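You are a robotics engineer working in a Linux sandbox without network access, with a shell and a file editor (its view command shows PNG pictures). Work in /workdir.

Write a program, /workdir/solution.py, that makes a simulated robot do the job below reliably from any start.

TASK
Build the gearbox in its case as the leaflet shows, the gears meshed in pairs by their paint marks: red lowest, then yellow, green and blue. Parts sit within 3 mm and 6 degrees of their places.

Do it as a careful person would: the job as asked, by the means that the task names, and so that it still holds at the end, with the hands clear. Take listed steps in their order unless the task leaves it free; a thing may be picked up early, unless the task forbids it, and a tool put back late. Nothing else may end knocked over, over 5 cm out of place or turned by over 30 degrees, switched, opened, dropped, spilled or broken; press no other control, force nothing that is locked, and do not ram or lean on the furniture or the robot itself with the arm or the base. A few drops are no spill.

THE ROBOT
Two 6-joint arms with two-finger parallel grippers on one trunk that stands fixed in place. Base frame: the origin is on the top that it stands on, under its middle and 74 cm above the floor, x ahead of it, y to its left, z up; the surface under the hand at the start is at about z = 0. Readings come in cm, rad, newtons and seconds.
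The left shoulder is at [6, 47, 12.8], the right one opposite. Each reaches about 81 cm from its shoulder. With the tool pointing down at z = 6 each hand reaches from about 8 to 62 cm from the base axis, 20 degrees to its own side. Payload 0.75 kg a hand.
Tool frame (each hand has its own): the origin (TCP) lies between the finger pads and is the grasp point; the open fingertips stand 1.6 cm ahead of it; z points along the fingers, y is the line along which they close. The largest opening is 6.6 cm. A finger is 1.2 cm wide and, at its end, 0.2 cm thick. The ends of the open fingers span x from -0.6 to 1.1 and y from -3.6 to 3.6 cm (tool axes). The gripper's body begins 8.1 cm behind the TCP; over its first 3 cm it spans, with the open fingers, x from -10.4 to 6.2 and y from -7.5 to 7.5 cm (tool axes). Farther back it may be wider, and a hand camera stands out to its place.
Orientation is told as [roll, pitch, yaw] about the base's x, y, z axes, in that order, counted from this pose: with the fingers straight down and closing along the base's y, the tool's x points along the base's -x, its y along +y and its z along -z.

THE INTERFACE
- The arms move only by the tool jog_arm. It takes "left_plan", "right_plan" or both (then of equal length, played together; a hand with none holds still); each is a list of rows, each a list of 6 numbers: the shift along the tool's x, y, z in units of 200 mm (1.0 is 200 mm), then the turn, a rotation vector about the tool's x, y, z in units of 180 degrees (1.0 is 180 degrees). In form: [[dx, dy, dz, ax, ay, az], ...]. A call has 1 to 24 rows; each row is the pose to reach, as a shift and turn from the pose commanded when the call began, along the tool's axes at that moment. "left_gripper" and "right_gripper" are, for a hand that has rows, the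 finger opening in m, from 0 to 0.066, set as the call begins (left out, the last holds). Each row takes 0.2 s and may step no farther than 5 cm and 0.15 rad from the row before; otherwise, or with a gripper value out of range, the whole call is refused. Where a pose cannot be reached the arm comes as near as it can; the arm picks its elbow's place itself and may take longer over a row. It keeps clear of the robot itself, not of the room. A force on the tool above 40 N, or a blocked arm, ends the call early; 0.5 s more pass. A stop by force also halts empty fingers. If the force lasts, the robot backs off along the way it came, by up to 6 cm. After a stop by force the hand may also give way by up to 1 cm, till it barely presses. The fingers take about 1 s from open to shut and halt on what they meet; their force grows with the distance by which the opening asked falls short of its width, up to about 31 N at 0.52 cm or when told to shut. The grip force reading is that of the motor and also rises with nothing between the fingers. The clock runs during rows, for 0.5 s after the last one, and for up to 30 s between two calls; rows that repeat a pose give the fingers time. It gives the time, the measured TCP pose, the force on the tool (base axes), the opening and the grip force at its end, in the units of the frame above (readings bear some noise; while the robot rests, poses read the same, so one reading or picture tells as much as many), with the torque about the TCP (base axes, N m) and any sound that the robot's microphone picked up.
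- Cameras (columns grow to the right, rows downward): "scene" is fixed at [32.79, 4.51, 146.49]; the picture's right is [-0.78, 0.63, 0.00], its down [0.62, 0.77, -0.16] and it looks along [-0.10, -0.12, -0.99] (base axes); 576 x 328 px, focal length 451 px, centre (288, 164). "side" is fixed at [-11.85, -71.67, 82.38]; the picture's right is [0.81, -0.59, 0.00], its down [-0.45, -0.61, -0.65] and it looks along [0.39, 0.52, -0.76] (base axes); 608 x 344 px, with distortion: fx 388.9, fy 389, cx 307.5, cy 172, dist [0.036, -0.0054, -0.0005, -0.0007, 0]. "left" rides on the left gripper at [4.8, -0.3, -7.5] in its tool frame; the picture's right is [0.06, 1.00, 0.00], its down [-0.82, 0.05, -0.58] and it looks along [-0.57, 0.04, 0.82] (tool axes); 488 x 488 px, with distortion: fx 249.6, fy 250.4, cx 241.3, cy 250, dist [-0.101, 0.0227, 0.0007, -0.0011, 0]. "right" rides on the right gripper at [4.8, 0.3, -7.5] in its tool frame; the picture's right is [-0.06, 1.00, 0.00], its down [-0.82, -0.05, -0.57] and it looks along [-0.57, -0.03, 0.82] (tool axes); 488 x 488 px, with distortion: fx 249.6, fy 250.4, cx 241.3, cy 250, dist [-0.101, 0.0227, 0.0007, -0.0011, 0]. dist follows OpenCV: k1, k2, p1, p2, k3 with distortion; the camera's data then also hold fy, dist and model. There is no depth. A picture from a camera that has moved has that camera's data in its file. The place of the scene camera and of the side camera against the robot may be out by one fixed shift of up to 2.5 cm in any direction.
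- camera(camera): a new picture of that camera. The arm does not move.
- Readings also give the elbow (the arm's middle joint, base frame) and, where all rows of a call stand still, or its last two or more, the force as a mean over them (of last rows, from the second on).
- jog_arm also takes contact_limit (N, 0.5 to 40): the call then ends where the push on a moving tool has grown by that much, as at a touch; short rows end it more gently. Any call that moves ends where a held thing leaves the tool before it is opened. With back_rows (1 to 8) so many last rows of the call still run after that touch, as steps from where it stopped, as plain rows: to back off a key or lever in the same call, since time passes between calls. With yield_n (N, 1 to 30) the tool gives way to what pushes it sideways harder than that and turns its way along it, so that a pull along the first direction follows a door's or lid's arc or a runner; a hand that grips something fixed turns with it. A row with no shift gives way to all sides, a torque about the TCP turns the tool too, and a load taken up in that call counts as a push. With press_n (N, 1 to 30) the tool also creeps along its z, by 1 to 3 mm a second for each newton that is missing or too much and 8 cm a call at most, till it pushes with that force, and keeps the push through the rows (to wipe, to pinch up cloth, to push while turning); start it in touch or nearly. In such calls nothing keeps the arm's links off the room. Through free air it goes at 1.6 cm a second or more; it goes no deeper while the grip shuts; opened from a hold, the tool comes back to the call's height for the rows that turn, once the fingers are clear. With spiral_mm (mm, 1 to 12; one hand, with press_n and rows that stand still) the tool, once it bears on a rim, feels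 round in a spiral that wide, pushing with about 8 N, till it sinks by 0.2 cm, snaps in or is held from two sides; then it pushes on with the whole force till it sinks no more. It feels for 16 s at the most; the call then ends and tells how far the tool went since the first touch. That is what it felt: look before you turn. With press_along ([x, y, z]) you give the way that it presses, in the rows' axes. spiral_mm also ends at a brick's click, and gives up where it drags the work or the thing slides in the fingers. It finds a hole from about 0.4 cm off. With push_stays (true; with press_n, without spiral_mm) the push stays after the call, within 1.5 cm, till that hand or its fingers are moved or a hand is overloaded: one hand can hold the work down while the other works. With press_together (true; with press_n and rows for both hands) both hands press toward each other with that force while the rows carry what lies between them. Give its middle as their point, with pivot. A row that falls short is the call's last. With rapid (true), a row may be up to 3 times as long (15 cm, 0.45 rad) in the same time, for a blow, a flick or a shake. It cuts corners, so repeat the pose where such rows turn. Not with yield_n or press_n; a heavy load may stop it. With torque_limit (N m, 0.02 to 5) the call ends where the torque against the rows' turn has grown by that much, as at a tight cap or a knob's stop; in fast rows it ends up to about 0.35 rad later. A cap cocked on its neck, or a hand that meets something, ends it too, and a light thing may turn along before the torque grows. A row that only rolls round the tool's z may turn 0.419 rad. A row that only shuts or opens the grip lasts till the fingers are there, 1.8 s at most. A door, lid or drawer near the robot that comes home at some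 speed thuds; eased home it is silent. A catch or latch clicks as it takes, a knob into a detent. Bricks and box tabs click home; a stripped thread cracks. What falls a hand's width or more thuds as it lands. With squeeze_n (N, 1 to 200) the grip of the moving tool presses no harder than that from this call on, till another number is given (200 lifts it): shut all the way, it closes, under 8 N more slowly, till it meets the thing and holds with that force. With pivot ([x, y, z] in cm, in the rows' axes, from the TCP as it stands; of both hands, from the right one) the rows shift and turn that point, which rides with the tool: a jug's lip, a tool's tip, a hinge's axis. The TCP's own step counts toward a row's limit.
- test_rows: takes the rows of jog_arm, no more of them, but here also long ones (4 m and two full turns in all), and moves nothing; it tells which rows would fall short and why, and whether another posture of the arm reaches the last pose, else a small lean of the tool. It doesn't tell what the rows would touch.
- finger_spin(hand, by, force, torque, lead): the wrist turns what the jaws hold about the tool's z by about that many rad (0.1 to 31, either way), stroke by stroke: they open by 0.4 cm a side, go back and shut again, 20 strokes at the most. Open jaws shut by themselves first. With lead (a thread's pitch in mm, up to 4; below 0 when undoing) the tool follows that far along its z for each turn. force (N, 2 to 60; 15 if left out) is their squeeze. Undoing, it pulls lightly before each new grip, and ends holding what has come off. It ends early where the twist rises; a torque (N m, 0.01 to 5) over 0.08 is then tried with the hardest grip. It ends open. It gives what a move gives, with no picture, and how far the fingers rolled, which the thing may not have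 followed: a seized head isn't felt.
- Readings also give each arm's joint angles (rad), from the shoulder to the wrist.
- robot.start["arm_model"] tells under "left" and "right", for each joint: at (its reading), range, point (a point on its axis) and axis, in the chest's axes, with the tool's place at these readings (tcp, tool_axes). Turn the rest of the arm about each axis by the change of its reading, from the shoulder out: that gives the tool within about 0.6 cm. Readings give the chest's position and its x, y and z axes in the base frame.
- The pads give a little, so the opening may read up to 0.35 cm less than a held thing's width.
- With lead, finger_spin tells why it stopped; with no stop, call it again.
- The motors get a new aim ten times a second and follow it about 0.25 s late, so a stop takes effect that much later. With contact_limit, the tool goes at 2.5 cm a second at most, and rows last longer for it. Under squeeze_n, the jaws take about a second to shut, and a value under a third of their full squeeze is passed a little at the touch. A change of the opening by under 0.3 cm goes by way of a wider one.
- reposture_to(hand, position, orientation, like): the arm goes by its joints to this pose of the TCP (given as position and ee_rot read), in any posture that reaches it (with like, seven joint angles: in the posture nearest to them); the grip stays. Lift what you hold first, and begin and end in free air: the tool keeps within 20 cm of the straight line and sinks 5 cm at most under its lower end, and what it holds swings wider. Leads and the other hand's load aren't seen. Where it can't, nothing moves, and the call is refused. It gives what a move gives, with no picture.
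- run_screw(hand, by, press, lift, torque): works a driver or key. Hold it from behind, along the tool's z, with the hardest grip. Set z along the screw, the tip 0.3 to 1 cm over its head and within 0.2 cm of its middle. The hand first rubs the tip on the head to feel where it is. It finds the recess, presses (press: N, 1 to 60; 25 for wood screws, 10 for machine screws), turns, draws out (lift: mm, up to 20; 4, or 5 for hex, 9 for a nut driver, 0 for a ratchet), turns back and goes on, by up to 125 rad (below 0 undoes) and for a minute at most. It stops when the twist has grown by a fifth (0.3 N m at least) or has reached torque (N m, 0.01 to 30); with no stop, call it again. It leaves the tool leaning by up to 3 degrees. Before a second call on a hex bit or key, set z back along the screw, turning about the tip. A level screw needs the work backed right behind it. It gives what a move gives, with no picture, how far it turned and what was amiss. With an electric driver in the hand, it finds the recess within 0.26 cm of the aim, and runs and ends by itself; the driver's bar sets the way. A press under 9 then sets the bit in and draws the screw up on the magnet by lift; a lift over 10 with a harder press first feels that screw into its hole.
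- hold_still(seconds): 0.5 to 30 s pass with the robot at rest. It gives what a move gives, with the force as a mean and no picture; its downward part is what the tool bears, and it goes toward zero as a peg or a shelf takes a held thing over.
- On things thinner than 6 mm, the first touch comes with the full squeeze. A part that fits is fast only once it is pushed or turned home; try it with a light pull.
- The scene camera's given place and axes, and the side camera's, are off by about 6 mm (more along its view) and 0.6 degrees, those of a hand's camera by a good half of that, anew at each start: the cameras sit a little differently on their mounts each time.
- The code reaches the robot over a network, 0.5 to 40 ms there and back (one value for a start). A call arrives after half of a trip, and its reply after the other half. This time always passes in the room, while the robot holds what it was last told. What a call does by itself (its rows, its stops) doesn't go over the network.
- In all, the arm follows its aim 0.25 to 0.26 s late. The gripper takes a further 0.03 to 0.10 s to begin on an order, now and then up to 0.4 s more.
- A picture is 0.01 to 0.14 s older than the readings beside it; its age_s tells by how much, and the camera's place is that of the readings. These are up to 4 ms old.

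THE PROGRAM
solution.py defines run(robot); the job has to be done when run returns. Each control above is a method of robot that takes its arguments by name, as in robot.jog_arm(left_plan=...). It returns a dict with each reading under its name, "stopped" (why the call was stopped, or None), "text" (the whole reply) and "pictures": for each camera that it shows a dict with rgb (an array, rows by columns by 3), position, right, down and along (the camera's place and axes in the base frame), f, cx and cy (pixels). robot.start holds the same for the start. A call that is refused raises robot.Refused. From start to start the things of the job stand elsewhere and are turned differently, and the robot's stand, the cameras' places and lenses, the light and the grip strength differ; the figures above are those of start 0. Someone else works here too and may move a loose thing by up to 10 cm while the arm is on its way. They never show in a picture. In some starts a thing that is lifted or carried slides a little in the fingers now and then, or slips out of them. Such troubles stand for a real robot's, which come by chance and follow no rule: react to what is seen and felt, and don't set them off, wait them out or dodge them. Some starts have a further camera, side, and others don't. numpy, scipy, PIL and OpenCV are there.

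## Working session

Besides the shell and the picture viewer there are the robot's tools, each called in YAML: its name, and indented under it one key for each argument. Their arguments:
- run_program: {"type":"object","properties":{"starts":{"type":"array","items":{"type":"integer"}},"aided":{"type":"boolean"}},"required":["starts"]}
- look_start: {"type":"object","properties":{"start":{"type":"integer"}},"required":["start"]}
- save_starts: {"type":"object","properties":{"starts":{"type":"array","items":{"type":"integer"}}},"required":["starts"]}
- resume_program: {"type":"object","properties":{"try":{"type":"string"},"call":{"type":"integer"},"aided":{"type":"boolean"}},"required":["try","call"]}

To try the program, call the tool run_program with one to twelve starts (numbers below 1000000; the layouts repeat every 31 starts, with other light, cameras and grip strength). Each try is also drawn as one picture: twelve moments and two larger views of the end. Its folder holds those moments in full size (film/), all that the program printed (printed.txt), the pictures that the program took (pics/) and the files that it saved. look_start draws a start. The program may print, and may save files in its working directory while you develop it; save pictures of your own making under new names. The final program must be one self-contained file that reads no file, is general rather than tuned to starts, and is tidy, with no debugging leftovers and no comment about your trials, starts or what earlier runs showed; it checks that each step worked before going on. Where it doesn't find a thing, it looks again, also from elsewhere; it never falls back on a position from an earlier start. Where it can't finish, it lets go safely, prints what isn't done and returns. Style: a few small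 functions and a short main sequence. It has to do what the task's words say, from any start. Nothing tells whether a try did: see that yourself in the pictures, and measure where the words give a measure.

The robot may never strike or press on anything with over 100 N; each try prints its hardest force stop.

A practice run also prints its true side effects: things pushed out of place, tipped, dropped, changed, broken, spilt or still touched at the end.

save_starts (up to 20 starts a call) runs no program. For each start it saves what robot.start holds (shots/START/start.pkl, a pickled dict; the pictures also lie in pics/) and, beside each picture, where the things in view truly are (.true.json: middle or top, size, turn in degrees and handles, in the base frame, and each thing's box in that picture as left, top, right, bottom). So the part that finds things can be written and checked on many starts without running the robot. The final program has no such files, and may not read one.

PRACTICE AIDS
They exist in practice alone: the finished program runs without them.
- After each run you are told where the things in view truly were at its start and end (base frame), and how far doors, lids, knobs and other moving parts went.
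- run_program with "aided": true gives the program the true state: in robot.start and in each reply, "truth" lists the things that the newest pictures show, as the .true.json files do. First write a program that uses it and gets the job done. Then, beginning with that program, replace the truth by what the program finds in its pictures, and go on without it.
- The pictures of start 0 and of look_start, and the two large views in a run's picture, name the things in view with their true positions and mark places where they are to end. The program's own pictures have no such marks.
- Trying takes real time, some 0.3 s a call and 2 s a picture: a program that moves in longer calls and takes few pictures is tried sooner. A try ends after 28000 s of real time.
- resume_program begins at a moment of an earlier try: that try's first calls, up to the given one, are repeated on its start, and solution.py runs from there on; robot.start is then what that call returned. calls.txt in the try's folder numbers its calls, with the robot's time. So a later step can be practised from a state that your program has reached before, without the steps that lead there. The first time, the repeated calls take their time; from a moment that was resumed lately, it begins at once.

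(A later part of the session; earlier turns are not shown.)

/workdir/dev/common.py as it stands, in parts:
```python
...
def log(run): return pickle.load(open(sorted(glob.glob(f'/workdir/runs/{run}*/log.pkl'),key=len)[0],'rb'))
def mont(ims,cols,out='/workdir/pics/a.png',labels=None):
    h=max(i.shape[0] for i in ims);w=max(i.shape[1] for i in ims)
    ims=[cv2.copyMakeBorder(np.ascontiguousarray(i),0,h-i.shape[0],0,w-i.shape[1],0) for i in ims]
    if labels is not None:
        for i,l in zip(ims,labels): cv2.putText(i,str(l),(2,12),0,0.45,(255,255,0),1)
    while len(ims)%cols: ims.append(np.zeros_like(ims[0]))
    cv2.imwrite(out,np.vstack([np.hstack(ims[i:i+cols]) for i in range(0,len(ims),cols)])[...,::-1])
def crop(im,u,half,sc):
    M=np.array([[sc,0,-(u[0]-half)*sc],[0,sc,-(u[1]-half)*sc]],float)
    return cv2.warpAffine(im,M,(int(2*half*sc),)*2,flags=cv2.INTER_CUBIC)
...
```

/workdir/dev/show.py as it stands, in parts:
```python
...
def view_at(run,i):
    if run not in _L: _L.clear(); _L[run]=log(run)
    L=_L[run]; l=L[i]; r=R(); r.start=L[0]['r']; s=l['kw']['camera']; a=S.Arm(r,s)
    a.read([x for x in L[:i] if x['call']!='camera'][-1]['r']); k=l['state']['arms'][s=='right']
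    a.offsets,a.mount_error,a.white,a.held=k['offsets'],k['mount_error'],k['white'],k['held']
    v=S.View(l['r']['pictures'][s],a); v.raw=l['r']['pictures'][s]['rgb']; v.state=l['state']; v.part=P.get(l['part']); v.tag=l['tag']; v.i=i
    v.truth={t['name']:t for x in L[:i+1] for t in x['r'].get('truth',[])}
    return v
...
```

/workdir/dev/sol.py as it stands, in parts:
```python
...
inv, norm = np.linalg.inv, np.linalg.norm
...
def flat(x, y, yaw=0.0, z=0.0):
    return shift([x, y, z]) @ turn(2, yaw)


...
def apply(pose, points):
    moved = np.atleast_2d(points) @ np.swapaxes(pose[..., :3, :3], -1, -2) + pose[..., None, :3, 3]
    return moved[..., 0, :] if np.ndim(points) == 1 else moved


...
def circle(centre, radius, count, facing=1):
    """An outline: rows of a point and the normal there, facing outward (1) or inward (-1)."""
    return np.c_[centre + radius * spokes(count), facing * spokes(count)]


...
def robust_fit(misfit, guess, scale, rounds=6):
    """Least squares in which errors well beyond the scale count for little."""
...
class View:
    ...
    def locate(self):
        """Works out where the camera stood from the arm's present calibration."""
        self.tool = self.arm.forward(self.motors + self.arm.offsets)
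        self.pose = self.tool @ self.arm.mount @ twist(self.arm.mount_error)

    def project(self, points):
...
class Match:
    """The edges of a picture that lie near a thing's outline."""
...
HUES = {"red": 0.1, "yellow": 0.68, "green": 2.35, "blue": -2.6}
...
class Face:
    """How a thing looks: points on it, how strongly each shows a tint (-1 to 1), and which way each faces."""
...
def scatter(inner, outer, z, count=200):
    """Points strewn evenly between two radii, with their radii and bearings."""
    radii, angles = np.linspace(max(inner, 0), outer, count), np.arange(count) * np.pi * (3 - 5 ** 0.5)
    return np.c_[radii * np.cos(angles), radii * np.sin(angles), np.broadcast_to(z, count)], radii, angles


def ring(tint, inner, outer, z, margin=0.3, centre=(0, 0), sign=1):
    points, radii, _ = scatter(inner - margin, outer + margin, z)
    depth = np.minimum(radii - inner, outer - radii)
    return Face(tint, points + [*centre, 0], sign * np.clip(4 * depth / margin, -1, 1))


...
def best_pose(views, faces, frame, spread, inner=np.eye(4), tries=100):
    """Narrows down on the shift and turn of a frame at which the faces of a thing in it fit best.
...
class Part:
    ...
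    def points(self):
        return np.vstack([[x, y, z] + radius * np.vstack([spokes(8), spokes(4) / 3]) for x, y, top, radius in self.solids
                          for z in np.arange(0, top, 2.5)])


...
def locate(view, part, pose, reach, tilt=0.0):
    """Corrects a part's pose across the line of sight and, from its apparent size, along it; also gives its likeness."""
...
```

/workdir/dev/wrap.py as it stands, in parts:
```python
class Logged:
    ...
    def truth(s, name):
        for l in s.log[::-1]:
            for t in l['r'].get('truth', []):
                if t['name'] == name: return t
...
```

```bash
cd /workdir/dev; cat > /tmp/g.py <<'E'
from show import *
ims=[];lab=[]
for i in (222,229,231,364,369,376,378,399,438,446,448,433):
    v=view_at('018_start32',i); t=v.truth[v.part.name]; c=np.array([*t['centre'][:2],t['foot_top_z'][1]])
    u=v.project(c[None])[0]; 
    ims.append(crop(v.raw,u,70,2.8)); lab.append(f'{i} {v.tag}')
mont(ims,4,labels=lab)
E
PYTHONPATH=$PYTHONPATH:. python3 /tmp/g.py
```

```text
(no output)
```

View /workdir/pics/a.png

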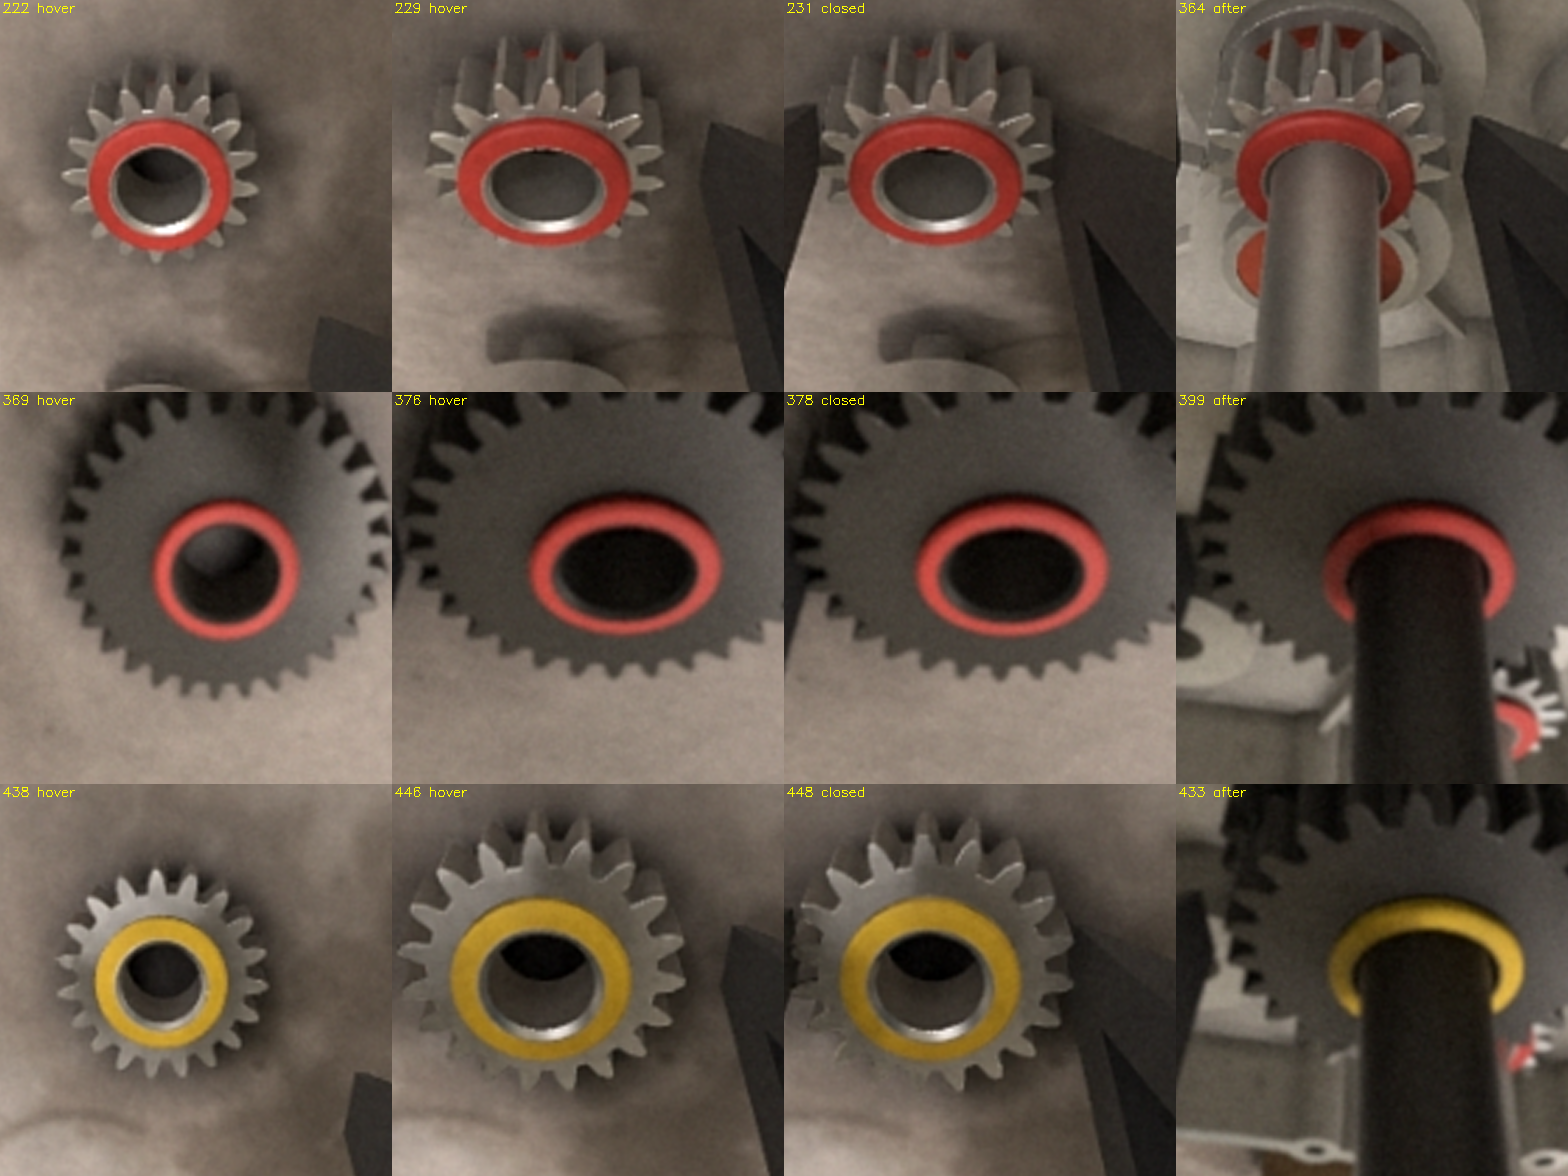

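```bash
cd /workdir/dev; cat > views.py <<'E'
"""collect(runs, pred) -> cached list of views"""
from show import *
import os
def collect(run):
    p=f'/tmp/views_{run}.pkl'
    L=log(run); out=[]
    for i,l in enumerate(L):
        if l['call']=='camera' and l.get('part') and l.get('tag') not in ('survey','case',None): 
            v=view_at(run,i); v.run=run; out.append(v)
    return out
def runs(pat): return sorted(os.path.basename(p) for p in glob.glob('/workdir/runs/'+pat) if os.path.exists(p+'/log.pkl'))
E
cat > /tmp/g.py <<'E'
from views import *
for run in runs('018_*'):
  for v in collect(run):
    if 'gear' not in v.part.name or v.tag not in('hover',): continue
    t=v.truth[v.part.name]; col=v.part.name.split()[0]
    pose=S.flat(*t['centre'][:2]); inner=0.93 if 'input' in v.part.name else 1.0
    sc,pose=S.best_pose([v],[S.ring(col,inner,1.27,1.68)],pose,[.8,.8,0,0,0,0])
    ph=np.arange(3)*2*np.pi/3-S.HUES[col]; tint=np.float32(np.cos(ph)/v.arm.white)*100
    res=[]
    eye=S.apply(S.inv(pose),v.pose[:3,3]); d=eye[:2]/np.linalg.norm(eye[:2])
    for r,f in((inner,1),(1.27,-1)):
        o=S.circle([0,0,1.7],r,48,f); m=S.Match(v,pose,o,2.5,tint,5)
        sp=m.points[:,:2]/r
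        def mis(x):
            p=np.c_[sp*x[2]+x[:2],1.7-(x[3]*(sp@d>0) if f<0 else 0*sp[:,0])]
            return np.r_[np.sum((v.project(S.apply(pose,p))-m.pixels)*m.across,1),0.01*x[3]]
        x=S.robust_fit(mis,[0,0,r,0],0.3); res.append(np.r_[x,np.std(mis(x))])
    print(run[-2:],v.i,v.part.name[:18],round(sc,2),'dist %.1f inc %.0f'%(np.linalg.norm(eye-[0,0,1.7]),np.degrees(np.arctan2(np.linalg.norm(eye[:2]),eye[2]-1.7))),res[0][[0,1,2,4]],res[1])
E
PYTHONPATH=$PYTHONPATH:. python3 /tmp/g.py
```

```text
32 222 red marked input g 0.96 dist 13.0 inc 31 [-0.001 -0.01   0.9    0.159] [0.001 0.013 1.25  0.134 0.172]
32 226 red marked input g 0.94 dist 11.3 inc 40 [ 0.    -0.018  0.901  0.158] [-0.001  0.025  1.253  0.125  0.203]
32 229 red marked input g 0.93 dist 10.2 inc 47 [-0.    -0.013  0.905  0.16 ] [0.005 0.039 1.25  0.117 0.194]
32 369 red marked output  0.95 dist 13.2 inc 29 [0.001 0.001 0.968 0.153] [-0.007 -0.002  1.263  0.108  0.159]
32 373 red marked output  0.95 dist 10.4 inc 43 [ 0.006 -0.002  0.97   0.203] [-0.008 -0.014  1.262  0.086  0.215]
32 376 red marked output  0.94 dist 9.4 inc 48 [ 0.008 -0.     0.976  0.196] [-0.008 -0.01   1.263  0.092  0.275]
32 403 yellow marked outp 0.95 dist 12.6 inc 30 [ 0.002 -0.005  0.973  0.183] [-0.011 -0.     1.27   0.118  0.187]
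32 407 yellow marked outp 0.94 dist 10.5 inc 43 [ 0.005 -0.003  0.978  0.173] [-0.012 -0.005  1.268  0.122  0.267]
32 412 yellow marked outp 0.93 dist 9.4 inc 50 [ 0.01  -0.001  0.983  0.272] [-0.019 -0.008  1.271  0.091  0.287]
32 438 yellow marked inpu 0.97 dist 13.9 inc 18 [-0.003 -0.002  0.907  0.142] [0.002 0.014 1.256 0.107 0.163]
32 442 yellow marked inpu 0.96 dist 11.4 inc 24 [-0.005 -0.004  0.902  0.139] [0.007 0.021 1.259 0.054 0.153]
32 446 yellow marked inpu 0.96 dist 9.8 inc 29 [-0.006 -0.009  0.902  0.157] [0.003 0.022 1.252 0.111 0.176]
32 644 yellow marked inpu 0.97 dist 13.8 inc 23 [-0.003 -0.006  0.902  0.143] [0.003 0.025 1.257 0.046 0.156]
32 647 yellow marked inpu 0.95 dist 11.4 inc 30 [-0.001 -0.004  0.906  0.159] [0.003 0.024 1.256 0.11  0.168]
32 650 yellow marked inpu 0.95 dist 9.9 inc 35 [-0.005 -0.012  0.904  0.158] [0.    0.034 1.251 0.096 0.182]
32 851 yellow marked inpu 0.96 dist 13.5 inc 25 [ 0.001 -0.005  0.9    0.134] [-0.005  0.027  1.255  0.076  0.16 ]
32 855 yellow marked inpu 0.96 dist 11.3 inc 30 [-0.003 -0.012  0.902  0.164] [-0.011  0.024  1.255  0.101  0.164]
32 859 yellow marked inpu 0.94 dist 9.9 inc 35 [ 0.004 -0.012  0.901  0.166] [-0.003  0.03   1.248  0.112  0.178]
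32 1056 yellow marked inpu 0.97 dist 13.9 inc 24 [-0.002 -0.004  0.904  0.134] [0.001 0.022 1.254 0.093 0.181]
32 1059 yellow marked inpu 0.95 dist 11.5 inc 31 [-0.005 -0.008  0.901  0.154] [-0.002  0.027  1.251  0.108  0.156]
32 1063 yellow marked inpu 0.95 dist 10.0 inc 35 [-0.004 -0.01   0.903  0.177] [0.001 0.027 1.248 0.12  0.192]
34 246 red marked input g 0.95 dist 12.7 inc 39 [ 0.006 -0.013  0.9    0.133] [-0.007  0.022  1.242  0.138  0.175]
34 250 red marked input g 0.93 dist 11.0 inc 50 [ 0.005 -0.017  0.893  0.141] [-0.008  0.021  1.238  0.142  0.232]
34 253 red marked input g 0.91 dist 9.9 inc 58 [ 0.002 -0.008  0.896  0.13 ] [-0.005  0.01   1.226  0.154  0.313]
38 267 red marked input g 0.95 dist 13.3 inc 32 [ 0.009 -0.001  0.899  0.132] [-0.019  0.011  1.247  0.119  0.159]
38 271 red marked input g 0.93 dist 11.5 inc 41 [ 0.009 -0.006  0.901  0.169] [-0.037  0.017  1.248  0.108  0.175]
38 274 red marked input g 0.92 dist 10.5 inc 47 [ 0.015 -0.003  0.903  0.154] [-0.015  0.008  1.238  0.163  0.255]
38 340 red marked input g 0.95 dist 13.8 inc 30 [ 0.003 -0.007  0.9    0.21 ] [-0.021  0.01   1.246  0.123  0.198]
38 343 red marked input g 0.92 dist 11.7 inc 39 [ 0.008 -0.006  0.9    0.144] [-0.012  0.014  1.239  0.158  0.194]
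38 346 red marked input g 0.91 dist 10.3 inc 47 [ 0.01  -0.006  0.902  0.154] [-0.018  0.008  1.239  0.155  0.195]
39 268 red marked input g 0.95 dist 11.9 inc 37 [-0.    -0.014  0.894  0.121] [-0.008  0.022  1.237  0.141  0.177]
39 272 red marked input g 0.92 dist 10.1 inc 50 [ 0.003 -0.008  0.889  0.175] [-0.01   0.034  1.223  0.137  0.21 ]
39 275 red marked input g 0.88 dist 9.2 inc 60 [ 0.001 -0.005  0.888  0.168] [-0.007  0.028  1.227  0.122  0.278]
39 352 red marked input g 0.95 dist 11.1 inc 44 [-0.006 -0.013  0.904  0.145] [0.007 0.03  1.254 0.106 0.231]
39 356 red marked input g 0.83 dist 10.1 inc 66 [0.009 0.019 0.901 0.203] [0.003 0.023 1.26  0.02  0.687]
39 360 red marked input g 0.64 dist 9.9 inc 77 [0.028 0.088 0.895 0.317] [-0.033 -0.017  1.278  0.081  0.528]
39 429 red marked input g 0.92 dist 11.0 inc 50 [-0.002 -0.01   0.899  0.143] [0.    0.036 1.251 0.109 0.228]
39 433 red marked input g 0.84 dist 10.1 inc 66 [0.01  0.021 0.902 0.219] [-0.003  0.02   1.256  0.016  0.601]
39 436 red marked input g 0.62 dist 9.9 inc 77 [0.026 0.081 0.912 0.332] [-0.031 -0.044  1.303  0.101  0.571]
45 239 red marked input g 0.95 dist 13.3 inc 40 [-0.007 -0.008  0.899  0.151] [-0.004  0.015  1.239  0.147  0.141]
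45 243 red marked input g 0.91 dist 11.2 inc 55 [0.001 0.002 0.894 0.164] [-0.     0.015  1.226  0.151  0.254]
45 246 red marked input g 0.89 dist 10.3 inc 64 [-0.006  0.02   0.894  0.229] [-0.01   0.018  1.233  0.103  0.698]
45 343 red marked input g 0.95 dist 12.8 inc 43 [-0.012 -0.004  0.896  0.17 ] [0.019 0.028 1.243 0.095 0.145]
45 346 red marked input g 0.93 dist 11.0 inc 56 [-0.013 -0.001  0.889  0.163] [0.02  0.033 1.227 0.126 0.254]
45 349 red marked input g 0.89 dist 10.2 inc 64 [0.011 0.022 0.882 0.164] [0.025 0.04  1.225 0.077 0.512]
47 399 red marked input g 0.92 dist 13.3 inc 38 [0.014 0.007 0.908 0.223] [-0.045  0.014  1.261  0.099  0.265]
47 403 red marked input g 0.89 dist 12.1 inc 50 [ 0.024 -0.003  0.907  0.259] [-0.022  0.01   1.254  0.128  0.239]
47 407 red marked input g 0.87 dist 11.0 inc 57 [0.008 0.006 0.904 0.278] [-0.022  0.006  1.246  0.128  0.291]
50 220 red marked input g 0.96 dist 14.5 inc 32 [-0.014  0.002  0.898  0.165] [-0.003  0.009  1.236  0.157  0.186]
50 224 red marked input g 0.94 dist 11.5 inc 43 [-0.017 -0.005  0.893  0.166] [-0.001  0.017  1.238  0.133  0.229]
50 229 red marked input g 0.93 dist 10.4 inc 51 [-0.009  0.006  0.892  0.173] [0.007 0.016 1.231 0.138 0.261]
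50 413 red marked input g 0.96 dist 14.1 inc 29 [-0.006 -0.002  0.902  0.15 ] [0.001 0.024 1.251 0.104 0.173]
50 416 red marked input g 0.95 dist 12.0 inc 38 [ 0.001 -0.004  0.904  0.17 ] [-0.     0.019  1.244  0.156  0.196]
50 419 red marked input g 0.94 dist 10.7 inc 44 [-0.003 -0.014  0.906  0.184] [0.    0.01  1.238 0.165 0.251]
50 483 red marked input g 0.96 dist 14.3 inc 29 [-0.001 -0.003  0.903  0.151] [-0.007  0.014  1.247  0.157  0.155]
50 487 red marked input g 0.94 dist 11.8 inc 38 [-0.003 -0.01   0.902  0.169] [-0.001  0.02   1.247  0.133  0.212]
50 491 red marked input g 0.94 dist 10.6 inc 44 [-0.    -0.015  0.906  0.173] [0.003 0.022 1.244 0.155 0.206]
50 587 red marked input g 0.97 dist 14.2 inc 30 [-0.004 -0.006  0.903  0.142] [0.001 0.024 1.258 0.109 0.164]
50 590 red marked input g 0.95 dist 12.0 inc 37 [-0.002 -0.003  0.91   0.149] [0.003 0.027 1.249 0.152 0.185]
50 594 red marked input g 0.94 dist 10.7 inc 44 [-0.009 -0.014  0.913  0.146] [0.001 0.026 1.25  0.149 0.194]
61 275 red marked input g 0.94 dist 13.3 inc 39 [0.002 0.002 0.904 0.199] [-0.026  0.014  1.252  0.131  0.217]
61 279 red marked input g 0.88 dist 11.5 inc 52 [0.019 0.001 0.906 0.141] [-0.007  0.008  1.248  0.153  0.273]
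61 282 red marked input g 0.81 dist 10.8 inc 60 [ 0.03  -0.002  0.908  0.222] [ 0.034 -0.005  1.243  0.182  0.324]
61 347 red marked input g 0.92 dist 12.6 inc 44 [0.012 0.001 0.904 0.18 ] [-0.016  0.013  1.244  0.149  0.212]
61 350 red marked input g 0.84 dist 11.2 inc 58 [0.021 0.009 0.907 0.21 ] [0.009 0.002 1.244 0.146 0.314]
61 353 red marked input g 0.81 dist 10.8 inc 66 [-0.007  0.016  0.902  0.266] [0.006 0.01  1.249 0.131 0.345]
61 431 red marked input g 0.96 dist 13.6 inc 29 [-0.    -0.009  0.904  0.172] [0.001 0.019 1.255 0.111 0.197]
61 435 red marked input g 0.95 dist 11.6 inc 36 [ 0.002 -0.009  0.911  0.16 ] [0.006 0.019 1.251 0.139 0.165]
61 438 red marked input g 0.95 dist 10.4 inc 43 [-0.003 -0.016  0.912  0.118] [0.002 0.022 1.247 0.144 0.189]
61 575 red marked input g 0.96 dist 13.9 inc 28 [ 0.001 -0.002  0.903  0.161] [-0.002  0.013  1.248  0.152  0.162]
61 579 red marked input g 0.95 dist 11.6 inc 36 [ 0.005 -0.008  0.907  0.155] [-0.009  0.023  1.253  0.145  0.2  ]
61 583 red marked input g 0.93 dist 10.4 inc 43 [ 0.004 -0.014  0.907  0.166] [-0.007  0.029  1.25   0.14   0.211]
```

```bash
cd /workdir/runs; for s in 32 34 38 39 45 47 50 61; do echo "== $s"; grep -B1 "^The " 018_start$s/out.txt | grep -v "^--" | grep -B1 -v "^\[\|^  " | sed 's/the commanded pose.*//' | cut -c1-150 | head -8; done; grep -h "sink" 018_start*/out.txt | head -0; cat /workdir/dev/dry.py
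```

```text
== 32
[568 964s]   sink [8.69 8.61 8.59 8.59 8.56] T[37.2, 6.5, 15.8] tilt 3 z[14.8, 16.8]
The yellow marked input gear: it does not go home.
[775 1303s]   sink [8.76 8.73 8.71 8.54 8.5  8.1  8.11 8.   7.97 7.93] T[37.2, 6.2, 15.0] tilt 56 z[12.1, 17.8]
The yellow marked input gear: it does not go home.
[980 1643s]   sink [8.74 8.44 8.36 7.91 7.9  7.88 7.87 7.87] T[37.1, 6.7, 15.2] tilt 21 z[13.4, 17.0]
The yellow marked input gear: it does not go home.
[1204 2018s]   sink [8.81 8.77 8.77 8.36 8.12 8.09 8.03 8.02 7.99] T[37.1, 6.6, 15.1] tilt 46 z[13.0, 17.2]
The yellow marked input gear: it does not go home.
== 34
      see fit 0.89 [ 0.01  0.01  0.44 -0.06]
The red marked input gear: the left arm was stopped (stopped in row 5 (left hand): the held thing left the tool; 
[320 460s] stock; off: [('rig', None)]
The red marked input gear: it is nowhere to be seen.
[380 538s] stock; off: [('rig', None)]
The red marked input gear: it is nowhere to be seen.
[440 614s] stock; off: [('rig', None)]
The red marked input gear: it is nowhere to be seen.
== 38
      see closed 0.87 [ 0.01  0.01  0.29 -0.06]
The red marked input gear: the left arm was stopped (stopped in row 4 (left hand): the held thing left the tool; 
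[354 536s]   settle 2 [ 0.02 -0.02 -0.05] T[36.9, 6.7, 16.4] tilt 0 z[15.5, 17.2]
The red marked input gear: the left arm was stopped (stopped in row 4 (left hand): the held thing left the tool; 
[416 599s] stock; off: []
The red marked input gear: no hand can take it to its place.
[476 684s] stock; off: [('rig', None)]
The red marked input gear: it is nowhere to be seen.
== 39
[283 439s]   settle 2 [ 0.06 -0.02 -0.11] T[42.1, 1.6, 16.5] tilt 1 z[15.6, 17.3]
The red marked input gear: the left arm was stopped (stopped in row 4 (left hand): the held thing left the tool; 
      see closed 0.74 [ 0.    0.02  0.12 -0.03]
The red marked input gear: the left arm was stopped (stopped in row 1 (left hand): the held thing left the tool; 
[506 777s]   closed 2.86 T[42.0, 2.1, 6.1] tilt 2 z[5.2, 7.0]
The red marked input gear: it is not in the fingers.
== 45
[264 423s]   sink [11.01 10.16 10.36 10.13 10.22 10.1  10.13 10.12] T[36.7, -8.9, 15.6] tilt 18 z[14.1, 17.2]
The red marked input gear: it is not in the fingers.
[358 566s]   settle 3 [-0.03 -0.   -0.08] T[37.0, -8.5, 16.4] tilt 5 z[15.4, 17.5]
The red marked input gear: the left arm was stopped (stopped in row 4 (left hand): the held thing left the tool; 
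[421 633s] stock; off: []
The red marked input gear: no hand can take it to its place.
[481 721s] stock; off: []
The red marked input gear: no hand can take it to its place.
== 47
[234 368s]   sink [0.91 0.62 0.58 0.59 0.57 0.55] T[42.4, -2.4, 5.2] tilt 1 z[4.6, 5.9]
The large ball bearing: it does not go home.
      see closed 0.65 [-0.   -0.01 -0.05  0.  ]
The red marked input gear: the left arm was stopped (stopped in row 7 (left hand): the held thing left the tool; 
[497 733s] stock; off: [('rig', None)]
The red marked input gear: it is nowhere to be seen.
[557 813s] stock; off: [('rig', None)]
The red marked input gear: it is nowhere to be seen.
== 50
[338 534s]   sink [10.41 10.3  10.28 10.28 10.3 ] T[32.1, 1.3, 15.9] tilt 1 z[15.0, 16.8]
The red marked input gear: it does not go home.
      see hover 0.91 [ 0.09 -0.01  0.05]
The red marked input gear: the left arm was stopped (stopped in row 1 (left hand): the held thing left the tool; 
[509 779s]   sink [10.59 10.21  9.98  9.96  9.96  9.95  9.94] T[32.1, 1.2, 14.9] tilt 57 z[12.6, 17.3]
The red marked input gear: it is not in the fingers.
[610 933s]   sink [10.38 10.15 10.15 10.17 10.18 10.12] T[32.0, 0.9, 14.7] tilt 61 z[12.2, 17.3]
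The red marked input gear: it is not in the fingers.
== 61
[283 444s]   closed 0.0 T[19.5, 9.9, 0.9] tilt 0 z[0.0, 1.7]
The red marked input gear: it is not in the fingers.
      see closed 0.86 [ 0.   -0.01  0.36 -0.05]
The red marked input gear: it is not in the fingers.
      see fit 0.32 [-0.2   0.07 -0.65 -0.2 ]
The red marked input gear: it is not to be seen in the fingers.
[591 911s]   settle 2 [-0.04 -0.01 -0.08] T[26.9, 1.7, 16.4] tilt 0 z[15.5, 17.2]
The red marked input gear: the left arm was stopped (stopped in row 3 (left hand): the held thing left the tool; 
"""Dry run of the handling with ideal arms and perfect sight."""
import sys; sys.path.insert(0,'/workdir')
import fake, pickle, numpy as np, solution as S
for r in sys.argv[1:]:
    n=int(r.split('start')[1]); P,lf=pickle.load(open(f'/tmp/w/found_{r}.pkl','rb')); _,case=pickle.load(open(f'/tmp/w/cal_{r}.pkl','rb'))
    def calibrate(b): S._S['bench']=b; b.case=case; b.fixtures+=[S.wall(case)]
    S.calibrate=calibrate; S.find_leaflet=lambda *a:(1,lf); S.find_parts=lambda v,parts,*a:{p:P[p.name] for p in parts if p.name in P}
    S.best_pose=lambda views,faces,frame,spread,inner=np.eye(4),tries=0:(0.9,frame@inner)
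    class F(fake.Fake):
        def jog_arm(s,**kw):
            for k in ('left_gripper','right_gripper'):
                if kw.get(k)==0: kw[k]=S._S['part'].radius/50
            return dict(super().jog_arm(**kw),stopped=None,text='')
    f=F(n); S.run(f); print(r,round(f.t),S.ROBOT.n,*[l for l in open('out.txt') if l[0] not in '[ ' or 'RELAY' in l][-4:],end='')
```

```bash
cd /workdir/dev; cat > /tmp/g.py <<'E'
from views import *
import dataclasses
V=[v for run in runs('018_*') for v in collect(run) if 'gear' in v.part.name]
def full(col,inner): return [S.ring(col,inner,1.25,1.67)]
def full2(col,inner):
    f=S.ring(col,inner,1.265,1.7); r=np.linalg.norm(f.points[:,:2],axis=1); f.points[:,2]=np.interp(r,[inner,1.25],[1.7,1.625]); return [f]
def only(col,inner): 
    p,r,_=S.scatter(inner-0.3,inner+0.28,1.7); return [S.Face(col,p,np.clip(13*(r-inner),-1,1))]
for name,fn in (('full',full),('full2',full2),('only',only)):
  E=[]
  for v in V:
    if v.tag not in('hover','closed'): continue
    t=v.truth[v.part.name]; col=v.part.name.split()[0]
    if t['foot_top_z'][0]>0.05 or t['tilt']>0: continue
    part=dataclasses.replace(v.part,faces=fn(col,0.9 if 'input' in v.part.name else 0.96),solids=None,grips=None)
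    sc,pose=S.locate(v,part,S.flat(*(t['centre'][:2]+np.random.uniform(-.3,.3,2))),0.8)
    sc2,p2=S.locate(v,part,pose,0.15,0.3)
    eye=S.apply(S.inv(pose),v.pose[:3,3]); inc=np.degrees(np.arctan2(np.linalg.norm(eye[:2]),eye[2]-1.7))
    E.append([inc,sc,pose[2,3],sc2-sc,np.degrees(np.arccos(p2[2,2])),p2[2,3]])
  E=np.array(E)
  for a,b in((0,35),(35,48),(48,62),(62,90)):
    m=(E[:,0]>a)&(E[:,0]<=b); print(name,a,b,m.sum(),E[m,1:].mean(0),E[m,1:].std(0))
E
PYTHONPATH=$PYTHONPATH:. python3 /tmp/g.py
```

```text
full 0 35 22 [0.967 0.163 0.001 0.923 0.116] [0.008 0.047 0.    0.372 0.048]
full 35 48 39 [0.944 0.146 0.003 1.344 0.078] [0.016 0.045 0.002 0.565 0.048]
full 48 62 21 [0.914 0.123 0.005 1.323 0.048] [0.035 0.071 0.004 0.569 0.075]
full 62 90 11 [0.818 0.103 0.013 1.424 0.044] [0.095 0.05  0.008 0.394 0.039]
full2 0 35 22 [0.977 0.093 0.001 1.008 0.041] [0.006 0.048 0.001 0.47  0.053]
full2 35 48 39 [0.966 0.111 0.004 1.628 0.015] [0.012 0.042 0.003 0.571 0.051]
full2 48 62 21 [0.941 0.105 0.009 1.758 0.006] [0.024 0.065 0.006 0.559 0.074]
full2 62 90 11 [0.851 0.113 0.032 2.17  0.01 ] [0.089 0.059 0.021 0.409 0.055]
only 0 35 22 [ 0.983 -0.061  0.     0.514 -0.071] [0.004 0.067 0.001 0.387 0.048]
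only 35 48 39 [ 0.981 -0.069  0.     0.408 -0.054] [0.006 0.053 0.001 0.354 0.056]
only 48 62 21 [ 0.971 -0.074  0.001  0.642 -0.054] [0.011 0.037 0.001 0.482 0.069]
only 62 90 11 [ 0.924 -0.063  0.003  0.475 -0.094] [0.056 0.044 0.004 0.417 0.03 ]
```

```bash
cd /workdir/runs; sed -n 1,75p 018_start47/out.txt | cut -c1-190; grep -h "^\[.*case" 018_start47/out.txt; python3 - <<'E'
import sys; sys.path.insert(0,'/workdir/dev')
from common import *
L=log('018_start47')
for t in L[0]['r']['truth']:
    if 'case' in t['name']: print(t)
E
```

```text
[39 69s] case [42.24 -0.41]
[99 128s] leaflet 0.47
[99 128s] stock; off: []
[99 128s] ===== small ball bearing T[34.7, 28.0, 0.6] tilt 0 z[0.0, 1.1]
[99 128s] plan left lean -0.2 roll 0.2 cost 0.2 home
      see hover 0.97 [-0.13  0.09 -0.12]
[105 169s]   settle 1 [-0.07 -0.07  0.12] T[34.7, 28.0, 0.6] tilt 0 z[0.0, 1.1]
      see hover 0.97 [-0.03 -0.05  0.02]
[111 178s]   settle 4 [ 0.02  0.03 -0.01] T[34.7, 28.0, 0.6] tilt 0 z[0.0, 1.1]
      see hover 0.95 [-0.02  0.04  0.02]
[113 179s]   closed 3.37 T[34.7, 28.0, 0.6] tilt 0 z[0.0, 1.1]
      see closed 0.92 [0.   0.03 0.05]
      see closed 0.92 [ 0.    0.    0.09 -0.02]
      see fit 0.94 [ 0.   -0.02 -0.01]
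      see fit 0.94 [-0.    0.   -0.01  0.  ]
[122 194s]   settle 4 [0.05 0.07 0.27] T[42.0, 2.3, 6.6] tilt 0 z[6.0, 7.1]
[128 206s]   sink [1.47 1.06 0.71 0.32 0.02] T[42.0, 2.2, 4.7] tilt 1 z[4.1, 5.3]
      see fit 0.96 [-0.04  0.04 -0.04]
[131 208s] DONE sbb T[42.0, 2.2, 4.7] tilt 0 z[4.1, 5.2]
[131 208s] ===== large ball bearing T[35.0, -36.4, 0.6] tilt 0 z[0.0, 1.1]
[131 208s] plan right lean -0.1 roll -0.5 cost 0.3 home
      see hover 0.96 [-0.06 -0.01 -0.01]
[137 219s]   settle 1 [ 0.08 -0.14  0.08] T[35.0, -36.4, 0.6] tilt 0 z[0.0, 1.1]
      see hover 0.94 [ 0.   -0.02  0.02]
[140 222s]   settle 1 [-0.1  -0.05  0.02] T[35.0, -36.4, 0.6] tilt 0 z[0.0, 1.1]
      see hover 0.93 [0.   0.01 0.06]
[142 223s]   closed 3.93 T[34.9, -36.4, 0.6] tilt 0 z[0.0, 1.1]
      see closed 0.9 [-0.02  0.06 -0.02]
      see closed 0.9 [ 0.   -0.01  0.08 -0.03]
      see fit 0.9 [ 0.1  -0.01  0.14]
      see fit 0.9 [ 0.01 -0.02  0.18 -0.04]
[151 238s]   settle 4 [-0.12 -0.02 -0.13] T[41.9, -2.3, 6.2] tilt 1 z[5.6, 6.8]
[155 245s]   sink [0.78 0.25 0.22] T[42.0, -2.2, 4.9] tilt 9 z[4.1, 5.8]
      see fit 0.9 [-0.12 -0.01 -0.63]
[158 247s]   closed 3.89 T[42.0, -2.2, 4.9] tilt 9 z[4.1, 5.8]
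      see closed 0.86 [ 0.04  0.02 -0.49]
      see closed 0.9 [ 0.03 -0.02  0.41 -0.15]
      see fit 0.86 [-0.01 -0.01  0.02]
      see fit 0.89 [ 0.05 -0.01  0.43 -0.17]
[165 255s]   settle 3 [0.06 0.03 0.02] T[42.4, -2.0, 6.0] tilt 8 z[5.2, 6.8]
[172 268s]   sink [1.04 0.76 0.74 0.69 0.67 0.56] T[42.2, -1.8, 5.2] tilt 11 z[4.2, 6.2]
      see fit 0.86 [-0.08  0.01 -0.32]
      see fit 0.9 [ 0.05 -0.02  0.52 -0.21]
[179 278s]   settle 4 [0.04 0.05 0.1 ] T[42.3, -1.7, 6.1] tilt 12 z[5.0, 7.1]
[186 291s]   sink [1.15 0.86 0.86 0.84 0.78 0.7 ] T[42.2, -1.8, 5.2] tilt 6 z[4.4, 6.0]
      see fit 0.88 [-0.02 -0.   -0.06]
      see fit 0.89 [ 0.01 -0.01  0.26 -0.08]
[190 295s]   settle 1 [ 0.07 -0.04 -0.07] T[42.0, -1.8, 6.0] tilt 4 z[5.3, 6.8]
[197 308s]   sink [0.99 0.73 0.73 0.75 0.75 0.76] T[42.0, -1.7, 5.3] tilt 7 z[4.4, 6.1]
      see fit 0.87 [-0.02 -0.01 -0.06]
      see fit 0.89 [ 0.02 -0.01  0.25 -0.09]
[201 312s]   settle 1 [-0.1  -0.06  0.03] T[41.6, -2.1, 6.1] tilt 4 z[5.4, 6.8]
[208 326s]   sink [1.12 0.87 0.81 0.81 0.82 0.83] T[42.0, -2.0, 5.3] tilt 4 z[4.5, 6.0]
      see fit 0.88 [-0.01  0.01  0.06]
      see fit 0.89 [ 0.01 -0.02  0.21 -0.06]
[215 335s]   settle 4 [-0.06  0.19  0.02] T[41.8, -2.2, 6.2] tilt 2 z[5.6, 6.8]
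[222 349s]   sink [0.99 0.79 0.8  0.8  0.73 0.74] T[42.2, -2.4, 5.3] tilt 1 z[4.7, 5.9]
      see fit 0.9 [-0.04 -0.02  0.24]
      see fit 0.9 [ 0. -0. -0. -0.]
[227 354s]   settle 2 [0.03 0.07 0.12] T[42.2, -2.4, 6.5] tilt 1 z[5.9, 7.0]
[234 368s]   sink [0.91 0.62 0.58 0.59 0.57 0.55] T[42.4, -2.4, 5.2] tilt 1 z[4.6, 5.9]
The large ball bearing: it does not go home.
[239 378s]   settle 1 [ 0.05 -0.17  0.01] T[15.3, -5.4, 1.7] tilt 2 z[1.1, 2.4]
[245 389s]   sink [1.04 0.74 0.47 0.24 0.2 ] T[15.3, -5.2, 0.6] tilt 2 z[0.0, 1.2]
[307 449s] stock; off: []
[307 449s] plan right lean -0.2 roll -0.8 cost 0.3 home
      see hover 0.94 [ 0.19 -0.03 -0.13]
[312 486s]   settle 1 [-0.12  0.14  0.24] T[15.3, -5.2, 0.6] tilt 0 z[0.0, 1.1]
      see hover 0.94 [ 0.03 -0.    0.05]
[315 489s]   settle 1 [ 0.02 -0.02 -0.13] T[15.3, -5.2, 0.6] tilt 0 z[0.0, 1.1]
      see hover 0.92 [-0.03  0.    0.03]
[317 490s]   closed 3.86 T[15.3, -5.2, 0.6] tilt 0 z[0.0, 1.1]
      see closed 0.89 [ 0.01  0.02 -0.01]
      see closed 0.89 [-0.   -0.   -0.01  0.01]
      see fit 0.91 [ 0.01  0.02 -0.06]
[39 69s] case [42.24 -0.41]
```

```bash
cd /workdir/dev; cat > /tmp/g.py <<'E'
from views import *
import dataclasses
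V=[v for run in runs('018_*') for v in collect(run)]
def rim(col,r0,z,sign=1,m=0.28): 
    p,r,_=S.scatter(r0-m,r0+m,z); return S.Face(col,p,sign*np.clip(13*(r-r0),-1,1))
for v in V:
    if v.tag=='after' and 'gear' in v.part.name:
        t=v.truth[v.part.name]; col=v.part.name.split()[0]
        part=dataclasses.replace(v.part,faces=[rim(col,0.895 if 'input' in v.part.name else 0.96,1.7)],solids=None,grips=None)
        home=v.state['case']@S.flat(*part.axis,z=part.seat)
        sc,pose=S.locate(v,part,home,0.6); sc2,p2=S.locate(v,part,pose,0.15,0.3)
        print(v.run,v.i,part.name,t['foot_top_z'],np.round([sc,sc2],2),(pose-home)[:3,3],(p2-home)[:3,3],np.degrees(np.arccos(p2[2,2])).round(1))
for nm in ('small','large'):
 for name,fn in (('ring',lambda a,b:[S.ring('red',a,b,1.1)]),('in',lambda a,b:[rim('red',a,1.1)]),('out',lambda a,b:[rim('red',b,1.1,-1)])):
  E=[]
  for v in V:
    if nm+' ball' not in v.part.name or v.tag=='fit': continue
    t=v.truth[v.part.name]
    if t['tilt']>0 and v.tag!='after': continue
    part=dataclasses.replace(v.part,faces=fn(*((1.07,1.41) if nm=='small' else (1.175,1.67))),solids=None,grips=None)
    p0=S.flat(*t['centre'][:2]) if v.tag!='after' else v.state['case']@S.flat(*part.axis,z=part.seat)
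    sc,pose=S.locate(v,part,p0,0.8)
    sc2,p2=S.locate(v,part,pose,0.15,0.3)
    e=[v.tag=='after',sc,pose[2,3]-p0[2,3],sc2-sc,np.degrees(np.arccos(p2[2,2])),p2[2,3]-p0[2,3]]
    if t['tilt']>0: print('   tilted',t['tilt'],np.round(e,2))
    else: E.append(e)
  E=np.array(E)
  for a in(0,1):
    m=E[:,0]==a; print(nm,name,a,m.sum(),E[m,1:].mean(0),E[m,1:].std(0))
E
PYTHONPATH=$PYTHONPATH:. python3 /tmp/g.py
```

```text
018_start32 364 red marked input gear [5.2, 6.9] [0.68 0.7 ] [-0.004 -0.123  0.002] [-0.007  0.325  0.18 ] 7.0
018_start32 399 red marked output gear [5.2, 6.9] [0.63 0.64] [-0.002  0.093 -0.105] [-0.05  -0.158 -0.001] 3.6
018_start32 433 yellow marked output gear [6.9, 8.6] [0.63 0.64] [ 0.029  0.168 -0.109] [ 0.006  0.07  -0.059] 1.4
018_start39 468 red marked input gear [5.2, 6.9] [0.6  0.61] [ 0.026 -0.611 -0.071] [ 0.019 -0.382 -0.037] 1.5
018_start39 505 red marked input gear [5.2, 6.9] [0.61 0.61] [ 0.056 -0.49  -0.072] [ 0.051 -0.431 -0.071] 1.0
018_start47 435 red marked input gear [5.2, 6.9] [0.7 0.7] [ 0.173 -0.396 -0.219] [ 0.119 -0.124 -0.07 ] 1.6
018_start50 269 red marked input gear [5.2, 6.9] [0.7  0.71] [-0.047  0.03  -0.023] [-0.048  0.49   0.152] 6.0
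018_start50 304 red marked input gear [5.2, 6.9] [0.71 0.71] [-0.032 -0.027 -0.024] [-0.034  0.033 -0.004] 1.0
018_start61 482 red marked input gear [5.2, 6.9] [0.69 0.7 ] [ 0.006 -0.177 -0.075] [ 0.018  0.091 -0.018] 3.2
   tilted 11 [ 1.    0.76 -0.23  0.1   8.73  0.4 ]
small ring 0 32 [0.954 0.111 0.    1.485 0.115] [0.029 0.063 0.    3.572 0.072]
small ring 1 7 [0.963 0.095 0.001 0.66  0.104] [0.013 0.026 0.001 0.28  0.017]
   tilted 11 [ 1.    0.84 -0.42  0.07  8.33  0.26]
small in 0 32 [0.964 0.081 0.    0.873 0.07 ] [0.024 0.055 0.    1.455 0.055]
small in 1 7 [0.967 0.046 0.001 1.075 0.045] [0.013 0.078 0.001 1.384 0.073]
   tilted 11 [1.   0.75 0.01 0.1  8.53 0.45]
small out 0 32 [0.947 0.124 0.001 2.173 0.111] [0.041 0.103 0.002 3.755 0.124]
small out 1 7 [0.967 0.1   0.    0.792 0.119] [0.012 0.05  0.    0.851 0.064]
   tilted 9 [1.   0.9  0.58 0.04 8.71 0.29]
large ring 0 36 [ 0.927  0.002  0.002  0.438 -0.008] [0.035 0.139 0.005 0.436 0.144]
large ring 1 8 [ 0.943 -0.006  0.     0.374 -0.017] [0.007 0.029 0.    0.246 0.037]
   tilted 9 [1.   0.92 0.67 0.02 8.27 0.38]
large in 0 36 [0.944 0.092 0.001 0.896 0.099] [0.025 0.156 0.001 0.677 0.147]
large in 1 8 [0.946 0.024 0.001 0.48  0.035] [0.01  0.06  0.001 0.306 0.062]
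   tilted 9 [1.   0.89 0.55 0.05 8.9  0.26]
large out 0 36 [ 0.924 -0.062  0.003  1.178 -0.11 ] [0.05  0.145 0.005 1.614 0.172]
large out 1 8 [ 0.944 -0.023  0.001  0.506 -0.037] [0.008 0.035 0.001 0.296 0.039]
```

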